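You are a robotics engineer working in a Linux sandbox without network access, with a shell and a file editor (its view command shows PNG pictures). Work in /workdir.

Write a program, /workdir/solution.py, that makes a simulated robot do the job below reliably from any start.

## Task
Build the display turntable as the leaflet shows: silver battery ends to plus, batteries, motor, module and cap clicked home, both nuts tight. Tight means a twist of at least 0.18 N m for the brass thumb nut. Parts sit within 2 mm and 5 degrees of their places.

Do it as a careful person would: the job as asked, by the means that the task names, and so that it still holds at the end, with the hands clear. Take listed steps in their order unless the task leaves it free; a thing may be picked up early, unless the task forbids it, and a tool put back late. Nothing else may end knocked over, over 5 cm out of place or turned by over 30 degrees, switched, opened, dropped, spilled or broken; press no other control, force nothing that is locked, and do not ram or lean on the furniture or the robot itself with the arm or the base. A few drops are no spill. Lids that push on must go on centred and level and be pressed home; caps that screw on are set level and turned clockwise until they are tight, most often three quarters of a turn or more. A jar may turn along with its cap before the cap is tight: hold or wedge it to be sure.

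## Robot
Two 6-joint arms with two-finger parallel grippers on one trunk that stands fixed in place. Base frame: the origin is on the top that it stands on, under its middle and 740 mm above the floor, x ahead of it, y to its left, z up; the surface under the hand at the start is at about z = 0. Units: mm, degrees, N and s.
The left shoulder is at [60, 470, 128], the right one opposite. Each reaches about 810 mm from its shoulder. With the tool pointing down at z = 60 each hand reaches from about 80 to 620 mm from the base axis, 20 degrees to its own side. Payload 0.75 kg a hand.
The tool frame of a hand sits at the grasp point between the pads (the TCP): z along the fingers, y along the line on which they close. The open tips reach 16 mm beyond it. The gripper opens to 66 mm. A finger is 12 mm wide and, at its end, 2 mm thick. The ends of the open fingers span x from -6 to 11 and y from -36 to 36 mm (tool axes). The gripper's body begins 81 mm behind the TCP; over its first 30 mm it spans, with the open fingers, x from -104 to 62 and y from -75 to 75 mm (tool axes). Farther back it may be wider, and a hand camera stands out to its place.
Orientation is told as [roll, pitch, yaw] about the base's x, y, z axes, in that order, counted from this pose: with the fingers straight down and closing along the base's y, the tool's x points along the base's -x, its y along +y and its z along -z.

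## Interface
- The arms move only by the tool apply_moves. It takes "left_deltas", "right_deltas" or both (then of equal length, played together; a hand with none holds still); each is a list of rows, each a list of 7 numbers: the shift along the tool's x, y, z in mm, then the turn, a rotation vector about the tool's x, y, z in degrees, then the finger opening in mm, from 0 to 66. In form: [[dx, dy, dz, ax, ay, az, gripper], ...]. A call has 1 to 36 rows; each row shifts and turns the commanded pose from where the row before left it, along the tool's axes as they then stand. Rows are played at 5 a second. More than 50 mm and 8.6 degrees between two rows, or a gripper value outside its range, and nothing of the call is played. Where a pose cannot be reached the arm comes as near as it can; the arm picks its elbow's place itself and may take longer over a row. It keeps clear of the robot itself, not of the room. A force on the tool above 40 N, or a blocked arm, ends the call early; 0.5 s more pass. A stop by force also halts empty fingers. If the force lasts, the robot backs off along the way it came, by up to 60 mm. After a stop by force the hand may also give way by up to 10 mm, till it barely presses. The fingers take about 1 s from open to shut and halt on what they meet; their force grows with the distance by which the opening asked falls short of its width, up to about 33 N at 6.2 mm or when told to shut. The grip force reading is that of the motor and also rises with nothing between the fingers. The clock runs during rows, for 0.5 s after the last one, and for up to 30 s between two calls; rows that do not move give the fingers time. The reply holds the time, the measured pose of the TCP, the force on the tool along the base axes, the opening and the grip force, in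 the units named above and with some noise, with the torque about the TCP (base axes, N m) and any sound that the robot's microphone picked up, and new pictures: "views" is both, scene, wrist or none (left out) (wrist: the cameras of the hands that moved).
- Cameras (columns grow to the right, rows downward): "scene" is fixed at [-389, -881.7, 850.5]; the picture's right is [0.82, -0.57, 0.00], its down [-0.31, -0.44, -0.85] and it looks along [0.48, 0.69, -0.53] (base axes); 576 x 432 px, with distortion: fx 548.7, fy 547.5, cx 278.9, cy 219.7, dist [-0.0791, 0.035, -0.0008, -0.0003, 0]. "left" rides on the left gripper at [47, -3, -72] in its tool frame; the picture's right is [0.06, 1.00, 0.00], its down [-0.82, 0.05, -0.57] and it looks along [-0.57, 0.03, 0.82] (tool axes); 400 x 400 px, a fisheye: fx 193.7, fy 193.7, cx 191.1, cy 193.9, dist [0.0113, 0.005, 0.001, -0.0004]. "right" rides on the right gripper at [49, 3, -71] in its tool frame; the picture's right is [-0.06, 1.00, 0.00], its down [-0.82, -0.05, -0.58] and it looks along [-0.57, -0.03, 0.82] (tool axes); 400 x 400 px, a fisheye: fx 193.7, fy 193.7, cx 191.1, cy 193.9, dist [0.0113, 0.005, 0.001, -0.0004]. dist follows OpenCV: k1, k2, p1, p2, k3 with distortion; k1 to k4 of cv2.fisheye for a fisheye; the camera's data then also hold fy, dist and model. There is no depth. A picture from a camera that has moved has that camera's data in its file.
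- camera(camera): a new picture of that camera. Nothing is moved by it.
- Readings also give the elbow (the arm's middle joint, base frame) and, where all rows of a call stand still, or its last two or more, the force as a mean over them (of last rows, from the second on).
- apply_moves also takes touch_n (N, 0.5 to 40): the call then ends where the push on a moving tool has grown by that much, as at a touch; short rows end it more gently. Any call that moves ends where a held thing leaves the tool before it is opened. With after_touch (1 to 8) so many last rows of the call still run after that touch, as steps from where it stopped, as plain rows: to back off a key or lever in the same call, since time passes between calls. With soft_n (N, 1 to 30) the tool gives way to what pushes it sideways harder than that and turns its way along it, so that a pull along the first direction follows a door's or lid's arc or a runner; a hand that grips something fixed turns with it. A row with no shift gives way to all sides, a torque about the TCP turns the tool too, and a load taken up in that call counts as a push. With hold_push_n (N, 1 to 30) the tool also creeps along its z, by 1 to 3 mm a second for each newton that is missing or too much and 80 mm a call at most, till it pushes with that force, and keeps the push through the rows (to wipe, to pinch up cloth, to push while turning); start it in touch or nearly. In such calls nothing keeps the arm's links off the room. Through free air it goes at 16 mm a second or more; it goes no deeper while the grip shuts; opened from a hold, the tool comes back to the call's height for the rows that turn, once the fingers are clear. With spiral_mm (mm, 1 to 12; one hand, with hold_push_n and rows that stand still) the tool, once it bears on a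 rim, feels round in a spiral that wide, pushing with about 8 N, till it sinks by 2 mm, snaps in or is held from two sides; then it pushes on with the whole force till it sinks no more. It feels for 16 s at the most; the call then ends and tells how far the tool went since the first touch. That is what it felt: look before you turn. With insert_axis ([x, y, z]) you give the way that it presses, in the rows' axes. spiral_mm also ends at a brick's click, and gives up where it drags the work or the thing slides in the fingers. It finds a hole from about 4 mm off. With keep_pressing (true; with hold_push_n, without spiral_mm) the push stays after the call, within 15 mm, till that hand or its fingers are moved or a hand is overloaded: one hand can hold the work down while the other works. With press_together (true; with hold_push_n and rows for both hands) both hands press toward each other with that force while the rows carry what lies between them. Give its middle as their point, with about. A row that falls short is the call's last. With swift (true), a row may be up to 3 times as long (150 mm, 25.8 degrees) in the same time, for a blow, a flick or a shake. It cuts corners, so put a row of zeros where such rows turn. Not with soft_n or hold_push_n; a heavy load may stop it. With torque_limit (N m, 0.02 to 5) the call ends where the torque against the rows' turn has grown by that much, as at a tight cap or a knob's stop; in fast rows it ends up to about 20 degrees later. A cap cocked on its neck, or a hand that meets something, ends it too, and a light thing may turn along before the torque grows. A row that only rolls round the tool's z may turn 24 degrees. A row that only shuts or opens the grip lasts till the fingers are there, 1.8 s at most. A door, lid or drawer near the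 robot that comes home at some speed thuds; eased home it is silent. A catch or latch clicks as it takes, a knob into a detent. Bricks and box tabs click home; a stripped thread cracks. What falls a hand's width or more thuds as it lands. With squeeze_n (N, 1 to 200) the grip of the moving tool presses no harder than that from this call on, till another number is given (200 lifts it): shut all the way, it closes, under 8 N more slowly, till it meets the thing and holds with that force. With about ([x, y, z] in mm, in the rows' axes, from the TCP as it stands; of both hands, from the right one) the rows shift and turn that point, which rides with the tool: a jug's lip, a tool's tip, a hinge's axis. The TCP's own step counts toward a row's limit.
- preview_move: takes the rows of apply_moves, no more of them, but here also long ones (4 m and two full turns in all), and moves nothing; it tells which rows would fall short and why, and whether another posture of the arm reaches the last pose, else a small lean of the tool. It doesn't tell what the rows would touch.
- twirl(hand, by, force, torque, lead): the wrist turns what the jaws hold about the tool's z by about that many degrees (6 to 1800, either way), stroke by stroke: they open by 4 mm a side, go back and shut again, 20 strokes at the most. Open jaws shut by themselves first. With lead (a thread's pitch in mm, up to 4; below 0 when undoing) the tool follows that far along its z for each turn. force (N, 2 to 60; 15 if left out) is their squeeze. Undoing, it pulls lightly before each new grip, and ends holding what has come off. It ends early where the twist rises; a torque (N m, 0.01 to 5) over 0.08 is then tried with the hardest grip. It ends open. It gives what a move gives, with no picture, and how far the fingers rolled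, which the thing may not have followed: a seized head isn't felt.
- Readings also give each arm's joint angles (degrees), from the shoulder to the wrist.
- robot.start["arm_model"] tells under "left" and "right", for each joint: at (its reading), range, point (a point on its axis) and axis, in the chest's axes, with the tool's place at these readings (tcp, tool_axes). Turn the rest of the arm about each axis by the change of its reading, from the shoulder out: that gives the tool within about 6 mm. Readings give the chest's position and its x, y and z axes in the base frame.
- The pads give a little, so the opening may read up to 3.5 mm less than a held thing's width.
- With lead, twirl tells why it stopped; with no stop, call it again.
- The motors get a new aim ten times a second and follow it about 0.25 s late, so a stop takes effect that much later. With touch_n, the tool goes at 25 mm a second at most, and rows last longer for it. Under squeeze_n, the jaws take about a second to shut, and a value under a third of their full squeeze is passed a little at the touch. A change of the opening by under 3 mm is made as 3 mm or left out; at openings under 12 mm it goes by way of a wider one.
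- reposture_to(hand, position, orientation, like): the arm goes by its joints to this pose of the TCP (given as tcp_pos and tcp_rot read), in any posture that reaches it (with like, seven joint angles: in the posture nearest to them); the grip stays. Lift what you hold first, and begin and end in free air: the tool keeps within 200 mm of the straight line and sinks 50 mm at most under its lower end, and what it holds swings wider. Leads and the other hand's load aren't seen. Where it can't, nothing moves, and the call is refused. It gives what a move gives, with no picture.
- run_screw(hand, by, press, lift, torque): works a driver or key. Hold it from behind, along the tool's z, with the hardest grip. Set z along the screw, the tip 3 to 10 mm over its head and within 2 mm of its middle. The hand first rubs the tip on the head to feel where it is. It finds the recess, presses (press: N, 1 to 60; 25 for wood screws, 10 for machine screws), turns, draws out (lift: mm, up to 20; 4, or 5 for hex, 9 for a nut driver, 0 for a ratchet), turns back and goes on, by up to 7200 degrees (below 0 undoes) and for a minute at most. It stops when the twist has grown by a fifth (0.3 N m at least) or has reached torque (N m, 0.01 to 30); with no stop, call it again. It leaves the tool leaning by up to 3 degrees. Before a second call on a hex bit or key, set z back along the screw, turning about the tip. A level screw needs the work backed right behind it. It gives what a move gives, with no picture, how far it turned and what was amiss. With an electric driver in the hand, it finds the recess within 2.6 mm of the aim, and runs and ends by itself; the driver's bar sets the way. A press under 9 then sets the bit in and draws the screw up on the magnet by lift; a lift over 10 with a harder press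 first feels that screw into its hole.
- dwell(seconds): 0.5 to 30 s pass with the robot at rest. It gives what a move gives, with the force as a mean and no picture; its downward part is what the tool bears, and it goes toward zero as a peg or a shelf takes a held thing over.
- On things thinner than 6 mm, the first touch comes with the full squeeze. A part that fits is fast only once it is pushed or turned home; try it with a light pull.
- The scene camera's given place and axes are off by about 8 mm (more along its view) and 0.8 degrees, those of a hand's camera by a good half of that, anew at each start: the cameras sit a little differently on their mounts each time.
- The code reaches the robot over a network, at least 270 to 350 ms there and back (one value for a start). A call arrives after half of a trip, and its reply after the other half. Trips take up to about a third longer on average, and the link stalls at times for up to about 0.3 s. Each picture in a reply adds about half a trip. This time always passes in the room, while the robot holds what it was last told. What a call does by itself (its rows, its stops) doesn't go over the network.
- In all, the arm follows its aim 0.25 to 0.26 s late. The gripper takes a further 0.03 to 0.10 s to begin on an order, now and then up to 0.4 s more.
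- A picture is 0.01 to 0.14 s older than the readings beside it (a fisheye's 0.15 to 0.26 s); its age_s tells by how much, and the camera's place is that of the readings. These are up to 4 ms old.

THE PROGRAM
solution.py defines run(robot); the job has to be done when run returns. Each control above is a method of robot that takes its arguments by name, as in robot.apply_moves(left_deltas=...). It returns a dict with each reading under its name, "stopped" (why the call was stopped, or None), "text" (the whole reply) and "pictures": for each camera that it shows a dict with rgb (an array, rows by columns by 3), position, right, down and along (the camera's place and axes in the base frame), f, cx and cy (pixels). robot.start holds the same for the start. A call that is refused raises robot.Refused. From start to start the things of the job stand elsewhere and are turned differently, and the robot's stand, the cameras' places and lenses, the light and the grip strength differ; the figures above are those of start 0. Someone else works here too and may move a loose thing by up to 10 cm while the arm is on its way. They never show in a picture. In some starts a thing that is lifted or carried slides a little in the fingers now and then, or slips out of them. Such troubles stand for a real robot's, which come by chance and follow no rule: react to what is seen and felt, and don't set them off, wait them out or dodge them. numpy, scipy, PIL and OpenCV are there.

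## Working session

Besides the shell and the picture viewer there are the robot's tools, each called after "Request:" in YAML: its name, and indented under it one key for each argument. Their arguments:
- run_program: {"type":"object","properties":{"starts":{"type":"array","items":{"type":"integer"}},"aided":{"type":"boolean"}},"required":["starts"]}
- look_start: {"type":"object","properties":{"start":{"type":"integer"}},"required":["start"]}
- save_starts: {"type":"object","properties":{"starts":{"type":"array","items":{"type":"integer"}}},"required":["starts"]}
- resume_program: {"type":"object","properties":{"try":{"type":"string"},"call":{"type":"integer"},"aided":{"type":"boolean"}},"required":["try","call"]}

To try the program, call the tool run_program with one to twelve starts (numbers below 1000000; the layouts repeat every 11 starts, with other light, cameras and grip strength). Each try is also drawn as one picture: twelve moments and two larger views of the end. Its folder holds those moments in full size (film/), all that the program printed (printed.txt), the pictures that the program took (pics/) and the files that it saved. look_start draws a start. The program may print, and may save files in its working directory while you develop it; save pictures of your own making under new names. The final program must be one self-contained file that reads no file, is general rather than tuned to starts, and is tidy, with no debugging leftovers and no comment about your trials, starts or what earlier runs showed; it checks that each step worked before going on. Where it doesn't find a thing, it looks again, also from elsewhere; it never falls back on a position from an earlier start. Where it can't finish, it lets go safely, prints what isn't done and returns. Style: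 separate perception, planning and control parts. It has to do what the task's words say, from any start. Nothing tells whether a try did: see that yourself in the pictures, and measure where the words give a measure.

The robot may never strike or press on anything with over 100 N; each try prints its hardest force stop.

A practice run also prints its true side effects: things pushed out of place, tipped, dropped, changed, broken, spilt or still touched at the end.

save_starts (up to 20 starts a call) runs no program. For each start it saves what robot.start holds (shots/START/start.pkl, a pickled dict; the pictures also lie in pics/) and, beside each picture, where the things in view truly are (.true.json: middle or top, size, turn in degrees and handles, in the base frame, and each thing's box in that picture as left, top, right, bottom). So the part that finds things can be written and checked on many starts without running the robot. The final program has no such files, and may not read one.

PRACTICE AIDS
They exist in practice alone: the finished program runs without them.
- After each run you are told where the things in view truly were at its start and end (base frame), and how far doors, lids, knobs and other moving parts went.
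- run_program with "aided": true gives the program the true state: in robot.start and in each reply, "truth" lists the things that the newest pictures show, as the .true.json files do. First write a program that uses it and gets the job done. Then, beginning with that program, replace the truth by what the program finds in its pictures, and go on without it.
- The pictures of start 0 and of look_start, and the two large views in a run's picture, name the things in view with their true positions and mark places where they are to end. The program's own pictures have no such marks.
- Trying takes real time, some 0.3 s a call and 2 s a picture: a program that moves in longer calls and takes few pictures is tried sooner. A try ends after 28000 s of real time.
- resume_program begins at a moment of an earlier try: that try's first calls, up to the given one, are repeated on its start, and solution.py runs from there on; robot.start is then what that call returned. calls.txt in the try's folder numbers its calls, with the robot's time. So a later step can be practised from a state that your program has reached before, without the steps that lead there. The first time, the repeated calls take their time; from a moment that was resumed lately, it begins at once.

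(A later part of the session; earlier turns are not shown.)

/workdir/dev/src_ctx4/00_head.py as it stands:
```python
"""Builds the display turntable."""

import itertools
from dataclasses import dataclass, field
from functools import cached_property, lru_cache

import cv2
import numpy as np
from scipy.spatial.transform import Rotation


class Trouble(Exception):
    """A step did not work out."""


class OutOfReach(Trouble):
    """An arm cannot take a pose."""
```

```bash
cd /workdir; wc -l src/*.py; cat src/00_head.py src/05_log.py src/10_geometry.py src/15_chain.py src/20_kit.py
```

```text
    21 src/00_head.py
     8 src/05_log.py
   314 src/10_geometry.py
    79 src/15_chain.py
   150 src/20_kit.py
    93 src/25_workplace.py
   319 src/30_perception.py
   192 src/35_finding.py
   236 src/40_planning.py
   259 src/50_control.py
   183 src/60_crew.py
   364 src/70_builder.py
  2218 total
"""Builds the display turntable.

The file has five parts: geometry, the kit and its workplace, perception, planning and control.
"""

import itertools
from contextlib import suppress
from dataclasses import dataclass
from functools import cached_property, lru_cache

import cv2
import numpy as np
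from scipy.spatial.transform import Rotation


class Trouble(Exception):
    """A step did not work out."""


class Stopped(Trouble):
    """The robot ended a move early."""
_LOG = []


def log(*words):
    np.set_printoptions(precision=2, suppress=True, linewidth=200)
    if not _LOG:
        _LOG.append(open("out.txt", "w"))
    print(*(f"{w:.2f}" if isinstance(w, float) else w for w in words), file=_LOG[0], flush=True)
# =====================================================================================
# Geometry (mm, degrees; a pose is a 4 x 4 matrix)
# =====================================================================================

X, Y, Z = np.eye(3)
RAD = np.pi / 180
POINTING_DOWN = np.diag([-1.0, 1.0, -1.0])


def unit(v):
    v = np.asarray(v, float)
    return v / (np.linalg.norm(v, axis=-1, keepdims=True) + 1e-12)


def length(v):
    return float(np.linalg.norm(v))


def ramp(values, none, full):
    return np.clip((values - none) / (full - none), 0, 1)


def wrap(angle, period=360.0):
    return (angle + period / 2) % period - period / 2


def turn(vector):
    """Rotation matrix of a rotation vector."""
    return cv2.Rodrigues(np.asarray(vector, float) * RAD)[0]


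def turn_of(matrix):
    """Rotation vector of a rotation matrix."""
    return Rotation.from_matrix(matrix).as_rotvec(degrees=True)


def turn_between(a, b):
    """The smallest rotation that takes direction a to direction b."""
    axis = np.cross(a, b)
    if length(axis) < 1e-9:
        axis = np.cross(a, X if abs(unit(a)[0]) < 0.9 else Y)
    return turn(unit(axis) * angle_between(a, b))


def angle_between(a, b):
    return float(np.arctan2(length(np.cross(a, b)), np.dot(a, b)) / RAD)


def heading(v):
    return float(np.arctan2(v[1], v[0]) / RAD)


def pose(rotation=np.eye(3), position=(0, 0, 0)):
    matrix = np.eye(4)
    matrix[:3, :3], matrix[:3, 3] = rotation, position
    return matrix


def shift(x, y, z):
    return pose(position=(x, y, z))


def spin(angle):
    return pose(turn(Z * angle))


def pitch(angle):
    return pose(turn(Y * angle))


def moved(frame, vector):
    return pose(frame[:3, :3], frame[:3, 3] + vector)


def inverse(frame):
    return pose(frame[:3, :3].T, -frame[:3, :3].T @ frame[:3, 3])


def carry(frame, points):
    return np.asarray(points, float) @ frame[:3, :3].T + frame[:3, 3]


def nudge(step):
    """Pose of a six-vector: a shift, then a rotation vector."""
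    return pose(turn(step[3:]), step[:3])


def gap(a, b):
    """The six-vector that leads from pose a to pose b, in a's axes."""
    relative = inverse(a) @ b
    return np.r_[relative[:3, 3], turn_of(relative[:3, :3])]


def tilt_of(frame):
    return angle_between(frame[:3, 2], Z)


def circle(count):
    angles = np.arange(count) * 2 * np.pi / count
    return np.c_[np.cos(angles), np.sin(angles), np.zeros(count)]


class Solid:
    """An upright rod, a box or a ball.

    `edges` names the edges that show well in pictures: t(op), s(ide), b(ottom); with o only
    those that lie on the outline. A solid without height is a mark on a face.
    """

    def __init__(self, kind, x, y, low, high, size, edges, clear=False):
        self.kind, self.edges, self.clear = kind, edges, clear
        self.centre = np.array([x, y, (low + high) / 2], float)
        self.half = np.array([size[0] / 2, size[1] / 2, max((high - low) / 2, 0.01)])
        self.is_mark = high == low

    def rims(self, spacing):
        """Points on the sharp edges: rows of (point, tangent, one face normal, the other)."""
        rows = []
        if self.kind == "rod":
            out = circle(int(np.clip(2 * np.pi * self.half[0] / spacing, 12, 90)))
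            for letter, up in (("t", Z), ("b", -Z)):
                if letter in self.edges:
                    rows += [(self.centre + self.half * (n + up), np.cross(Z, n), up, n)
                             for n in out]
        elif self.kind == "box":
            for along, across, up in ((X, Y, Z), (Y, X, Z), (Z, X, Y)):
                reach = self.half @ along
                count = int(np.clip(2 * reach / spacing, 2, 45))
                places = np.linspace(-1, 1, count) * max(reach - 1.2, reach / 2)
                for a, b in itertools.product((1, -1), repeat=2):
                    if ("s" if along is Z else "t" if b > 0 else "b") in self.edges:
                        start = self.centre + self.half * (a * across + b * up)
                        rows += [(start + s * along, along, b * up, a * across) for s in places]
        return np.array(rows).reshape(-1, 4, 3)

    def flanks(self, eye, spacing):
        """Points where the rounded surface turns away from the eye, in the same form."""
        to_eye, radius = eye - self.centre, self.half[0]
        if self.kind == "ball":
            sine = min(radius / length(to_eye), 0.99)
            ring = circle(32) @ turn_between(Z, to_eye).T
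            out = ring * np.sqrt(1 - sine ** 2) + unit(to_eye) * sine
            return np.stack([self.centre + radius * out, np.cross(unit(to_eye), ring), out, out], 1)
        distance = length(to_eye[:2])
        if self.kind != "rod" or "s" not in self.edges or distance < 1.5 * radius:
            return np.zeros((0, 4, 3))
        count = max(2, int(2 * self.half[2] / spacing))
        heights = np.linspace(-1, 1, count)[:, None] * (self.half[2] - 0.8) * Z
        angles = heading(to_eye) * RAD + np.array([1, -1]) * np.arccos(radius / distance)
        out = np.repeat(np.c_[np.cos(angles), np.sin(angles), [0, 0]], count, axis=0)
        points = self.centre + radius * out + np.tile(heights, (2, 1))
        return np.stack([points, np.broadcast_to(Z, out.shape), out, out], 1)

    def skin(self):
        """A few points that span the solid."""
        count = int(np.clip(self.half[0] * 0.8, 8, 32))
        if self.kind == "box":
            ring = circle(8 * (count // 8))
            ring /= abs(ring).max(1, keepdims=True)
        else:
            ring = circle(count)
        return np.vstack([self.centre + self.half * (ring + up) for up in (Z, -Z)])


def rod(diameter, low, high, at=(0, 0), edges="tsb"):
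    return Solid("rod", *at, low, high, (diameter, diameter), edges)


def box(size, low, high, at=(0, 0), edges="tsb", clear=False):
    return Solid("box", *at, low, high, size, edges, clear)


class Shape:
    """A rigid set of solids.

    `grain` is the blur in mm that evens out its teeth, `swell` how much larger it may look.
    """

    def __init__(self, solids, spacing=1.5, grain=0.0, swell=0.15):
        self.solids, self.spacing, self.grain, self.swell = solids, spacing, grain, swell + 0.25 * grain
        rims = [solid.rims(spacing) for solid in solids]
        self.rims = np.concatenate(rims)
        self.rim_owner = np.repeat(np.arange(len(solids)), [len(r) for r in rims])
        self.is_mark = np.array([s.is_mark for s in solids])
        self.outline_only = np.array(["o" in s.edges for s in solids])
        self.bodies = np.flatnonzero(~self.is_mark)
        self.centres = np.array([s.centre for s in solids])[self.bodies, None]
        self.halves = np.array([s.half for s in solids])[self.bodies, None]
        self.round_axes = np.array([[s.kind != "box", s.kind != "box", s.kind == "ball"]
                                    for s in solids])[self.bodies, None]
        self.opaque = np.array([not s.clear for s in solids])[self.bodies, None]
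        self.skin = np.vstack([solids[k].skin() for k in self.bodies])

    def contour(self, eye):
        """Edge points seen from the eye: points, tangents, outward directions, solids."""
        front = np.einsum("nfk,nk->nf", self.rims[:, 2:], eye - self.rims[:, 0]) > 0
        seen = np.where(self.outline_only[self.rim_owner], front[:, 0] ^ front[:, 1],
                        front[:, 0] | (front[:, 1] & ~self.is_mark[self.rim_owner]))
        flanks = [solid.flanks(eye, self.spacing) for solid in self.solids]
        rows = np.concatenate([self.rims[seen]] + flanks)
        owner = np.r_[self.rim_owner[seen],
                      np.repeat(np.arange(len(flanks)), [len(f) for f in flanks])]
        entry = self.entries(eye, rows[:, 0], 0.3)
        entry[self.bodies[:, None] == owner] = np.inf
        free = entry.min(0) > 1 - 2.0 / np.linalg.norm(rows[:, 0] - eye, axis=1)
        rows, owner = rows[free], owner[free]
        outward = rows[:, 3] + rows[:, 2] * ~self.is_mark[owner, None]
        return rows[:, 0], rows[:, 1], outward, owner

    def entries(self, eye, points, margin=0.0):
        """For each body, the share of the way from the eye to each point where it is met."""
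        half = self.halves + margin
        start, way = (eye - self.centres) / half, (points - eye) / half
        way = np.where(abs(way) < 1e-9, 1e-9, way)
        one, other = (-1 - start) / way, (1 - start) / way
        enter, leave = np.minimum(one, other).max(-1), np.maximum(one, other).min(-1)
        start, way = start * self.round_axes, way * self.round_axes
        a, b = (way * way).sum(-1) + 1e-12, (way * start).sum(-1)
        root = np.sqrt(np.maximum(b * b - a * ((start * start).sum(-1) - 1), 0))
        enter, leave = np.maximum(enter, (-b - root) / a), np.minimum(leave, (root - b) / a)
        return np.where((leave > enter) & (leave > 0) & self.opaque, enter, np.inf)

    def hides(self, eye, points, margin):
        entry = self.entries(eye, points, margin).min(0)
        return entry < 1 - 2.0 * margin / np.linalg.norm(points - eye, axis=1)

    def distance(self, points):
        """Signed distance of each point from the shape."""
        offset = abs(points - self.centres)
        radial = np.linalg.norm(offset * self.round_axes, axis=-1, keepdims=True)
        excess = np.where(self.round_axes, [0, -1e3, -1e3] + radial, offset) - self.halves
        outside = np.linalg.norm(np.maximum(excess, 0), axis=-1)
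        return (outside + np.minimum(excess.max(-1), 0)).min(0)


class LaidShape:
    """A shape laid on its side: its z points along x, at that height over the ground."""

    def __init__(self, shape, height):
        self.shape, self.grain, self.swell = shape, shape.grain, shape.swell
        self.frame = shift(0, 0, height) @ pitch(90)
        self.back = inverse(self.frame)
        self.skin = carry(self.frame, shape.skin)

    def contour(self, eye):
        points, tangents, outward, owner = self.shape.contour(carry(self.back, eye))
        axes = self.frame[:3, :3].T
        return carry(self.frame, points), tangents @ axes, outward @ axes, owner

    def hides(self, eye, points, margin):
        return self.shape.hides(carry(self.back, eye), carry(self.back, points), margin)

    def distance(self, points):
        return self.shape.distance(carry(self.back, points))


class Fingers:
    """The two wedge-shaped fingers, in the tool's frame."""

    # Cross-sections: z, least and greatest x, and inner and outer y beyond half the opening.
    SECTIONS = np.array([[16.0, -1.6, 8.6, -0.1, 1.5],
                         [-24.0, -16.7, 16.2, 4.2, 19.5],
                         [-48.0, -23.0, 29.0, 3.5, 27.0],
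                         [-70.0, -24.0, 29.0, 3.0, 29.0]])
    TIP_Z = 16.0
    PAD = np.array([1.5, 0.0, 12.0])  # the point between them that takes a part's middle
    TIP = np.array([3.5, 0.0, TIP_Z])  # the point with which they press when shut
    grain, swell = 0.0, 0.001

    def __init__(self, opening):
        self.opening = opening

    def section(self, z):
        table = self.SECTIONS[::-1]
        low_x, high_x, inner, outer = (np.interp(z, table[:, 0], table[:, k]) for k in range(1, 5))
        return low_x, high_x, inner + self.opening / 2, outer + self.opening / 2

    def hides(self, eye, points, margin):
        z = np.r_[np.arange(16.0 + margin / 2, -24, -1.5), np.arange(-24.0, -70, -1.5)][:, None]
        low_x, high_x, inner, outer = self.section(z)
        way = points - eye
        share = (z - eye[2]) / np.where(abs(way[:, 2]) < 1e-6, 1e-6, way[:, 2])
        x, y = eye[0] + share * way[:, 0], abs(eye[1] + share * way[:, 1])
        grow = margin * np.clip(share, 0.4, 1)
        inside = (x > low_x - grow) & (x < high_x + grow) & (y > inner - grow) & (y < outer + grow)
        return (inside & (share > 0) & (share < 1)).any(0)

    def contour(self, eye):
        """The outline of the fingers' ends, in the form that Shape.contour gives."""
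        rows = []
        for side in (1, -1):
            corners = np.array([(x, side * y, z) for z in self.SECTIONS[:2, 0]
                                for x in self.section(z)[:2] for y in self.section(z)[2:]])
            seen = corners - eye
            hull = cv2.convexHull(np.float32(seen[:, :2] / seen[:, 2:]), returnPoints=False).ravel()
            for a, b in zip(hull, np.roll(hull, 1)):
                edge = corners[b] - corners[a]
                if min(a, b) < 4 and length(edge) > 5:
                    shares = np.linspace(0.1, 0.9 if length(edge) < 20 else 0.8, 14)
                    points = corners[a] + (shares if a < 4 else 1 - shares)[:, None] * edge
                    rows += [(p, unit(edge), p - corners.mean(0)) for p in points]
        rows = np.array(rows)
        return rows[:, 0], rows[:, 1], rows[:, 2], np.zeros(len(rows), int)

    def surface(self):
        """Points on the fingers, for clearance checks."""
        points = []
        for z in np.r_[np.arange(16.0, -10, -4), np.arange(-14.0, -71, -7)]:
            low_x, high_x, inner, outer = self.section(z)
            xs, ys = (np.linspace(a, b, int((b - a) / 7) + 2)
                      for a, b in ((min(low_x, -5), high_x), (inner, outer)))
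            points += [(x, side * y, z) for side in (1, -1) for x in xs for y in ys
                       if x in xs[[0, -1]] or y in ys[[0, -1]]]
        return np.array(points)
JOINTS = [0, 1, 3, 4, 5, 6]


class Chain:
    """An arm's kinematics."""

    def __init__(self, start, side):
        model = start["arm_model"][side]
        chest = np.array(start["chest position"], float)
        self.rest = np.array(model["at"], float)[JOINTS]
        self.limits = np.array(model["range"], float)[JOINTS]
        self.points = np.array(model["point"], float)[JOINTS] + chest
        self.axes = unit(np.array(model["axis"], float)[JOINTS])
        self.tool = pose(Rotation.from_matrix(np.array(model["tool_axes"]).T).as_matrix(),
                         np.array(model["tcp"]) + chest)
        self.base = np.eye(4)
        self.clockwise = np.eye(6)[5] * np.sign(self.axes[5] @ self.tool[:3, 2])
        self.wrist = carry(inverse(self.tool), self.points[4])
        self.span = length(self.points[2] - self.shoulder) + length(self.points[4] - self.points[2])

    @property
    def shoulder(self):
        return self.points[1]

    def relocate(self, change):
        """Corrects where the arm stands."""
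        self.base, self.tool = change @ self.base, change @ self.tool
        self.points, self.axes = carry(change, self.points), self.axes @ change[:3, :3].T

    def links(self, joints):
        """The joints' axes and points, and the tool's pose."""
        rotation, offset = np.eye(3), np.zeros(3)
        axes, points = np.empty((6, 3)), np.empty((6, 3))
        for k in range(6):
            axes[k], points[k] = rotation @ self.axes[k], rotation @ self.points[k] + offset
            rotation = rotation @ turn(self.axes[k] * (joints[k] - self.rest[k]))
            offset = points[k] - rotation @ self.points[k]
        return axes, points, pose(rotation, offset) @ self.tool

    def forward(self, joints):
        return self.links(joints)[2]

    def jacobian(self, joints, point=(0, 0, 0)):
        """Shift of a point of the tool, and the tool's turn, per degree of each joint."""
        axes, points, tool = self.links(joints)
        return np.vstack([np.cross(axes, carry(tool, point) - points).T * RAD, axes.T]), tool

    def elbow_corners(self, joints):
        """The outer corners of the bent upper arm."""
        axes, points, _ = self.links(joints)
        upward = turn(axes[1] * -12.2) @ unit(points[2] - points[1])
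        return points[1] + 317 * upward + np.outer((70, -70), axes[1])

    def stretch(self, frame):
        """The share of its full length that the arm needs for that pose."""
        return length(carry(frame, self.wrist) - self.shoulder) / self.span

    def inverse(self, frame, seed=None):
        """Joint angles for a pose, or None if it is out of reach."""
        if self.stretch(frame) > 0.998:
            return None
        joints = self._seed(frame) if seed is None else np.array(seed, float)
        for _ in range(25):
            jacobian, tool = self.jacobian(joints)
            error = np.r_[frame[:3, 3] - tool[:3, 3], turn_of(frame[:3, :3] @ tool[:3, :3].T)]
            if abs(error).max() < 2e-3:
                joints[5] = wrap(joints[5]) if seed is None else joints[5]
                return joints
            step = np.linalg.lstsq(jacobian, error, rcond=None)[0]
            joints = joints + step * min(1.0, 25 / abs(step).max())
        return None

    def _seed(self, frame):
        bearing = heading(carry(frame, self.wrist) - self.shoulder)
        joints = np.array([bearing * self.axes[0, 2], 15.0, 85.0, 0.0, 80.0, 0.0])
        axes, _, tool = self.links(joints)
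        level = turn_between(frame[:3, 2], tool[:3, 2]) @ frame[:3, 0]
        joints[5] = np.arctan2(np.cross(tool[:3, 0], level) @ axes[5], tool[:3, 0] @ level) / RAD
        return joints
# =====================================================================================
# The kit: its parts, their places as the leaflet shows them, and the workplace
# =====================================================================================

BOARD_TOP = 10.0
BOARD_SIZE = np.array([300.0, 800.0])
DECK = 19.0
POST_TOP = 68.0
STUD_TOP = 83.0
STUDS = [(-58.0, 78.0), (58.0, -78.0)]
HOLDERS = [(18.0, 61.1), (-20.0, 61.1)]
SOCKET = (54.0, 19.8)
MOTOR_RING = (-36.2, -10.0)
SHAFTS = {"white": (-28.45, -40.05, 39.0), "yellow": (-1.0, -54.55, 44.0),
          "blue": (18.0, -30.0, 49.0), "red": (0.0, 0.0, 54.0)}
PIN_LENGTH = 16.0


def chassis_shape():
    paint = DECK + 0.15
    solids = [box((150.3, 190.4), 13, 18.2, edges="tsbo"),
              box((22.6, 36.3), paint, paint, SOCKET, "t"),
              box((18.6, 32.3), paint, paint, SOCKET, "t"),
              rod(8.9, paint, paint, (SOCKET[0], SOCKET[1] - 8.1), "t"),
              rod(32, DECK, DECK + 8.3, MOTOR_RING, "")]
    for x, y in HOLDERS:
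        solids += [box((8.7, 8.7), paint, paint, (x, 26.6), "t"),
                   box((12.8, 52), DECK, 22.6, (x, y), "")]
        solids += [box((14.6, 3), DECK, 35, (x, y + end), "tso") for end in (27.8, -27.8)]
        solids += [box((21, 6.3), DECK, 30.2, (x, y + end), "") for end in (18, -18)]
    for x, y, top in SHAFTS.values():
        solids += [rod(8.8, DECK, top, (x, y)), rod(4, top, top + PIN_LENGTH, (x, y), "")]
    for x, y in itertools.product((58, -58), (78, -78)):
        solids.append(rod(11.75, DECK, POST_TOP, (x, y), "ts"))
    solids += [rod(6, POST_TOP, STUD_TOP, at, "") for at in STUDS]
    return Shape(solids, spacing=2.5, swell=0.001)


CHASSIS = chassis_shape()

PLATE_TOP = POST_TOP + 4
SEATS = 50.0 * circle(12)[[3, 7, 11], :2]
PLATE_HOLES = [(78.0, 58.0), (-78.0, -58.0)]


def plate_shape():
    solids = [box((190, 150), 0, 3, edges="tbo", clear=True), rod(40, 3, 14.5, edges="tb"),
              rod(16, 14.5, 14.5, edges="t")]
    solids += [rod(19.6, 3, 6, at, "t") for at in SEATS] + [rod(14, 6, 6, at, "t") for at in SEATS]
    return Shape(solids, spacing=2.5)


def ring(radius, height):
    return radius * circle(8) + height * Z


@dataclass(frozen=True, eq=False)
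class Kind:
    """A kind of part. Its frame stands at the middle of its underside."""
    name: str
    shape: Shape
    spots: dict           # points of it by their paint; it is searched for by the first paint
    patch: float          # radius of the patch of that paint
    width: float          # between the jaws
    tips: float           # height of the fingertips when it is gripped
    guide: float          # height over its seat at which it meets what it goes on
    least_score: float = 0.35
    crown: tuple = None   # where it is pressed, if it has to click home
    symmetry: int = 24    # in so many turns it fits its seat
    grip_turns: int = 24  # in so many turns it can be gripped

    @property
    def paint(self):
        return next(iter(self.spots))

    @property
    def patch_middle(self):
        return np.mean(self.spots[self.paint], 0)

    @property
    def clicks(self):
        return self.crown is not None

    @property
    def is_round(self):
        return self.symmetry > 1

    @property
    def radius(self):
        return np.linalg.norm(self.shape.skin[:, :2], axis=1).max()

    @property
    def height(self):
        return self.shape.skin[:, 2].max()


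def gear(paint, diameter, name):
    shape = Shape([rod(diameter, 0, 3.8, edges="tbo"), rod(13, 3.8, 14, edges="t"),
                   rod(4.2, 14, 14, edges="t")], grain=1.0)
    return Kind(name, shape, {paint: ring(16, 3.8)}, 24, 13, 5.5, PIN_LENGTH)


BATTERY = Kind(
    "battery", LaidShape(Shape([rod(14, -24.3, 8.8), rod(14, 8.8, 24.4, edges="ts")]), 7),
    {"green": [(-18, 0, 7), (-8, 0, 7), (2, 0, 7)], "pale": [(15, 0, 7), (19, 0, 7)]},
    10, 14, 3.6, 8, crown=(0, 0, 14), symmetry=1, grip_turns=2)
MODULE = Kind(
    "module", Shape([box((31.7, 17.7), 0, 14.6), rod(9.9, 14.6, 17.5, (8, 0), "t")]),
    {"teal": [(x, y, 12) for x in (-10, -3) for y in (-4, 4)], "pale": [(8, 0, 17.5)]},
    13, 18, 4.5, 7, crown=(-7, 0, 14.6), symmetry=1, grip_turns=2)
MOTOR = Kind(
    "motor", Shape([rod(24.6, 0, 18), rod(14.2, 18, 25, edges="t")]),
    {"yellow": ring(3.5, 25), "pale": ring(10, 18)}, 7, 25, 12, 9, crown=(0, 0, 25))
WHITE = gear("pale", 47.8, "white gear")
YELLOW = gear("yellow", 47.5, "yellow gear")
BLUE = gear("blue", 49.35, "blue gear")
RED = Kind(
    "red gear", Shape([rod(56.6, 0, 3.6, edges="tbo"), rod(13.6, 3.6, 31, edges="ts"),
                       rod(11, 31, 48.7, edges=""), rod(4.2, 48.7, 58, edges="ts")], grain=0.5),
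    {"red": ring(19, 3.6)}, 28, 14, 15, PIN_LENGTH)
PLATE = Kind(
    "top plate", plate_shape(), {"black": ring(14, 14.5)}, 20, 40, 4.5, 36, symmetry=1)
NUT = Kind(
    "nut", Shape([rod(25.5, 4.2, 13), rod(6.6, 13, 13, edges="t"), rod(14, 0, 4.2, edges="")]),
    {"yellow": ring(8, 13)}, 13, 26, 4.0, STUD_TOP - PLATE_TOP)
BALL = Kind(
    "ball", Shape([Solid("ball", 0, 0, 1.75, 12.25, (10.5, 10.5), "")]),
    {"pale": ring(2, 7)}, 5.5, 14, 3.8, 4)
PLATTER = Kind(
    "platter", Shape([rod(139.7, 0, 5, edges="tbo"), rod(131.8, 5, 5, edges="t"),
                      rod(119.6, 5, 5, edges="t"), rod(34.3, 5, 16.5, edges="t"),
                      box((10.1, 10.1), 16.5, 16.5, edges="t")], spacing=2.0),
    {"black": ring(42, 5), "pale": ring(63, 5)}, 60, 34, 6.5, 18, symmetry=4)
CAP = Kind("cap", Shape([rod(21, 0, 13.5)]), {"pale": ring(5, 13.5)}, 11, 22, 4.0, 10,
           crown=(0, 0, 13.5))

PLATE_SEAT = shift(0, 0, PLATE_TOP - 3) @ spin(-90)
LEAFLET = [
    *((BATTERY, shift(x, y, 23.2) @ spin(-90)) for x, y in HOLDERS),
    (MODULE, shift(*SOCKET, DECK) @ spin(-90)),
    (MOTOR, shift(*MOTOR_RING, DECK)),
    *((kind, shift(x, y, top + 1))
      for kind, (x, y, top) in zip((WHITE, YELLOW, BLUE, RED), SHAFTS.values())),
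    (PLATE, PLATE_SEAT),
    *((NUT, shift(x, y, PLATE_TOP)) for x, y in STUDS),
    *((BALL, PLATE_SEAT @ shift(x, y, 3)) for x, y in SEATS),
    (PLATTER, shift(0, 0, PLATE_TOP + 14)),
    (CAP, shift(0, 0, PLATE_TOP + 30.5)),
]
SQUARE_SHAFT = Shape([box((8.8, 8.8), 31, 48.7, edges="ts"), RED.shape.solids[-1]])
```

```bash
cd /workdir; cat src/50_control.py
```

```text
# =====================================================================================
# Control
# =====================================================================================

class Arm:
    """One arm with its hand. Poses are true ones, as far as the calibration knows them."""

    STIFFNESS = np.array([43.0, 265.0, 227.0, 10.4, 37.0, 10.4]) * RAD  # N m per degree
    SAG = np.array([0.0, -1.1, -0.45, 0.0, 0.0, 0.0])                   # degrees
    FRICTION = np.array([0.27, 0.62, 0.4, 0.0, 0.0, 0.3])               # degrees

    def __init__(self, robot, side):
        self.robot, self.side = robot, side
        self.chain = Chain(robot.start, side)
        self.joints = np.array(robot.start[side + "_joint angles"], float)[JOINTS]
        self.heard = ""
        self._read(robot.start)
        self.sag = self.SAG.copy()
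        self.forget_aim()
        self.load = None               # the kind of part in the hand
        self.grasp = self.held = None  # its pose there: as it was gripped, and as last seen
        self.opening = float(np.clip(self.width, 0, 66))
        mount = inverse(self.chain.forward(self.joints)) @ camera_pose(robot.start["pictures"][side])
        self.calibration = Calibration(self.chain, mount)

    # ---- state

    @property
    def hand(self):
        return self.calibration.hand(self.joints)

    def _read(self, reply):
        side = self.side
        rotation = Rotation.from_euler("xyz", reply[side + "_tcp_rot"], degrees=True).as_matrix()
        coarse = np.array(reply[side + "_joint angles"], float)[JOINTS]
        tool = self.chain.base @ pose(rotation @ POINTING_DOWN, reply[side + "_tcp_pos"])
        fine = self.chain.inverse(tool, coarse)
        self.joints = coarse if fine is None else fine
        self.width = reply[side + "_gripper_width"]
        self.squeeze = reply[side + "_grasp_force"]
        self.force = np.array(reply.get(side + "_mean force") or reply[side + "_force"], float)
        self.torque = np.array(reply[side + "_torque"], float)
        self.reply = reply

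    def height_over(self, goal, point):
        return (carry(self.hand, point) - carry(goal, point))[2]

    def has_lost_load(self):
        return self.load is not None and self.width < 0.5 * self.load.width

    def picture(self):
        return Picture(self.reply["pictures"][self.side], self.joints, self.width, self.calibration)

    def solve(self, frame, seed=None):
        """The readings at which the hand truly is at that pose, or None if out of reach."""
        joints = self.chain.inverse(frame, None if seed is None else seed + self.calibration.zeros)
        if joints is None:
            return None
        joints = joints - self.calibration.zeros
        low, high = self.chain.limits.T
        return joints if ((joints > low + 3) & (joints < high - 3)).all() else None

    # ---- calls to the robot

    def play(self, aims, opening=None, still=1, look=False, **options):
        """Sends the motors' aim through these joint angles; returns a picture if asked to."""
        self.opening = self.opening if opening is None else float(np.clip(opening, 0, 66))
        rows, reached = [], []
        here, frame = self.aim, self.chain.forward(self.aim)
        for aim in aims:
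            step = gap(frame, self.chain.forward(aim))
            count = int(max(length(step[:3]) / 44, length(step[3:]) / 7.8, abs(aim - here).max() / 7.8)) + 1
            for joints in np.linspace(here, aim, count + 1)[1:]:
                following = self.chain.forward(joints)
                rows.append([*map(float, gap(frame, following)), self.opening])
                reached.append(joints)
                frame = following
            here = np.array(aim)
        rows += [[0.0] * 6 + [self.opening]] * still
        reached += [here] * still
        for first in range(0, len(rows), 36):
            views = "wrist" if look and first + 36 >= len(rows) else "none"
            self.take(self.robot.apply_moves(
                **{self.side + "_deltas": rows[first:first + 36]}, views=views, **options))
            self.aim = reached[:first + 36][-1]
            if self.reply["stopped"] or "short" in self.reply["text"]:
                self.forget_aim()
                raise Stopped(f"the {self.side} arm stopped: {self.reply['stopped'] or 'out of reach'}")
        return self.picture() if look else None

    def meets_own_body(self, frame):
        """Asks the robot whether a pose close to the arm's pedestal is barred."""
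        inward = (self.chain.shoulder - frame[:3, 3]) * (X + Y)
        joints = self.solve(moved(frame, 4 * unit(inward))) if length(inward) < 235 else None
        if joints is None:
            return False
        row = [*map(float, gap(self.chain.forward(self.aim), self.chain.forward(joints))), 66.0]
        return "no clear posture" in self.robot.preview_move(**{self.side + "_deltas": [row]})["text"]

    def roll(self, angle, rate=23.0, still=1, **options):
        """Turns the last joint alone, by at most `rate` degrees a row; clockwise is positive."""
        count = int(abs(angle) / rate) + 1
        rows = [[0.0] * 5 + [angle / count, self.opening]] * count + [[0.0] * 6 + [self.opening]] * still
        self.take(self.robot.apply_moves(**{self.side + "_deltas": rows}, views="none", **options))
        self.aim = self.aim + angle * self.chain.clockwise
        if self.reply["stopped"]:
            self.forget_aim()

    def take(self, reply):
        self._read(reply)
        self.heard += str(reply.get("heard") or "")

    def reposture(self, joints):
        """Goes to these joint angles in a way that leaves the motors' aim exactly known."""
        tool = inverse(self.chain.base) @ self.chain.forward(joints)
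        angles = Rotation.from_matrix(tool[:3, :3] @ POINTING_DOWN).as_euler("xyz", degrees=True)
        self.take(self.robot.reposture_to(
            hand=self.side, position=tool[:3, 3].tolist(), orientation=angles.tolist(),
            like=np.insert(joints, 2, 0.0).tolist()))
        self.aim, self.knows_aim = np.array(joints), True

    def forget_aim(self):
        """After a stop the motors' aim is only known to be about where the arm is."""
        self.aim, self.knows_aim = self.joints + self.sag, False

    def set_opening(self, opening):
        self.play([], opening, still=2)

    def look(self):
        return self.play([], still=2, look=True)

    def _learn_sag(self, motion, wanted):
        """A joint that has just moved freely trails its aim by its friction and its sag."""
        for k in (1, 2):
            if abs(motion[k]) > max(0.15, 0.4 * abs(wanted[k])):
                seen = self.aim[k] - self.joints[k] - np.sign(motion[k]) * self.FRICTION[k]
                self.sag[k] += 0.5 * (np.clip(seen, self.SAG[k] - 1, self.SAG[k] + 1) - self.sag[k])

    # ---- free moves

    def route(self, stops, stride=28.0):
        """Joint angles along a smooth way round the shoulder through these poses, or None."""
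        way = [self.joints]
        for stop in stops:
            start, end = way[-1], self.solve(stop)
            if end is None:
                return None
            ends = [self.calibration.hand(q)[:3, 3] - self.chain.shoulder for q in (start, end)]
            polar = np.array([(length(v[:2]), heading(v) * RAD, v[2]) for v in ends])
            count = int(max(length(ends[1] - ends[0]) / stride, abs(end - start)[3:].max() / 6.5)) + 1
            for even in np.arange(1, count + 1) / count:
                share = even - 0.6 * np.sin(2 * np.pi * even) / (2 * np.pi) * (count > 3)
                radius, bearing, height = polar[0] + share * (polar[1] - polar[0])
                blend = start + share * (end - start)
                position = self.chain.shoulder + (radius * np.cos(bearing), radius * np.sin(bearing), height)
                joints = self.solve(pose(self.calibration.hand(blend)[:3, :3], position), blend)
                way.append(blend if joints is None else joints)
        return way[1:]

    def follow(self, way, opening=None, look=False):
        return self.play([joints + self.sag for joints in way], opening, 3 if look else 1, look)

    def go(self, goal, opening=None, look=False, stride=28.0):
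        way = self.route([goal], stride)
        if way is None:
            raise Trouble(f"the {self.side} arm cannot reach {goal[:3, 3].round()}")
        return self.follow(way, opening, look)

    def rise(self, height, look=False):
        """Lifts the hand straight up, as far as the arm reaches."""
        start, zeros, way = self.hand, self.calibration.zeros, [self.joints]
        for up in np.linspace(0, height, int(height / 8) + 2)[1:]:
            higher = moved(start, up * Z)
            joints = self.chain.inverse(higher, way[-1] + zeros)
            if joints is None or self.chain.stretch(higher) > 0.993:
                break
            way.append(joints - zeros)
        return self.follow([joints - self.FRICTION * np.sign(way[0] - joints) * (abs(way[0] - joints) > 0.1)
                            for joints in way[1:]], look=look)

    # ---- fine moves

    def step(self, motion, look=False):
        """Turns the joints by small angles, against their friction."""
        before = self.joints
        wanted = before + motion + self.sag + np.sign(motion) * self.FRICTION
        aim = np.where((abs(motion) < 0.05) & (self.FRICTION > 0), self.aim, wanted)
        stuck = (self.FRICTION == 0) & (abs(motion) > 0.1) & (abs(motion) < 0.5)
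        kick = aim + stuck * (0.6 * np.sign(motion) - motion)
        picture = self.play([kick, aim], still=2 if look else 1, look=look)
        self._learn_sag(self.joints - before, motion)
        return picture

    def steer(self, goal, point, ahead, by_wrist, look=False):
        """One step toward a pose along its `ahead` vector, bringing a point of the tool into line.

        The wrist's joints move more finely than the arm's, so the last corrections are theirs.
        """
        jacobian, hand = self.chain.jacobian(self.joints + self.calibration.zeros, point)
        axis = unit(ahead) if length(ahead) > 0 else Z
        aside = carry(goal, point) - carry(hand, point)
        aside -= axis * (aside @ axis)
        twist = turn_of(goal[:3, :3] @ hand[:3, :3].T)
        if not by_wrist:
            return self.step(np.linalg.solve(jacobian, np.r_[ahead + aside, twist]), look)
        motion = np.linalg.solve(jacobian, np.r_[ahead, 0, 0, 0])
        flat = np.eye(3) - np.outer(axis, axis)
        wrist = np.vstack([flat @ jacobian[:3, 3:], axis @ jacobian[3:, 3:]])
        motion[3:] += np.linalg.lstsq(wrist, np.r_[aside, twist @ axis], rcond=None)[0]
        return self.step(motion, look)

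    def approach(self, goal, point, distances):
        """Comes down toward a pose by way of these heights over it, unless something is in the way."""
        height = self.height_over(goal, point)
        for k, distance in enumerate(distances):
            before, wanted = height, max(height - distance, 0.3)
            self.steer(goal, point, -wanted * Z, by_wrist=k >= 2)
            height = self.height_over(goal, point)
            if wanted > 4.5 and before - height < 0.15 * wanted:
                log("  blocked", height, wanted, self.force)
                return self.relax()

    def settle(self, goal, point):
        """Two steps of all joints that bring the hand, and above all that point of it, to a pose."""
        for _ in range(2):
            jacobian, hand = self.chain.jacobian(self.joints + self.calibration.zeros, point)
            error = np.r_[carry(goal, point) - carry(hand, point), turn_of(goal[:3, :3] @ hand[:3, :3].T)]
            self.step(np.linalg.solve(jacobian, error))

    def relax(self):
        self.play([self.joints + self.sag])

    def bearing_down(self, force, point):
        """By how much the aim must lead for a point of the tool to push straight down."""
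        jacobian = self.chain.jacobian(self.joints + self.calibration.zeros, point)[0]
        return jacobian[2] * -force / (1000 * RAD * self.STIFFNESS)

    def lower(self, goal, point, limit, enough=0.0, stride=2.0):
        """Lets a point of the tool sink toward its place, pushing only if something is in the way.

        The joints are aimed so that the push is straight down and the hand gives way sideways.
        Returns the height that is left.
        """
        start, joints, slack = self.hand, self.joints, self.aim - self.joints
        push, stalled = 0.0, 0
        top = height = self.height_over(goal, point)
        while height > enough and stalled < 2 and "snap" not in self.heard:
            joints = self.solve(moved(start, (height - stride - top) * Z), joints)
            if joints is None:
                raise Trouble(f"the {self.side} arm cannot lower its hand there")
            self.play([joints + slack + self.bearing_down(push, point)])
            before, height = height, self.height_over(goal, point)
            log('     lower', push, carry(self.hand, point) - carry(goal, point), turn_of(self.hand[:3,:3]@goal[:3,:3].T), self.force, self.heard)
            if before - height > 0.7 * stride:
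                push = stalled = 0
            elif before - height < 0.35 * stride:
                stalled += push >= limit
                push = min(push + max(2.5, limit / 5), limit)
        return height
```

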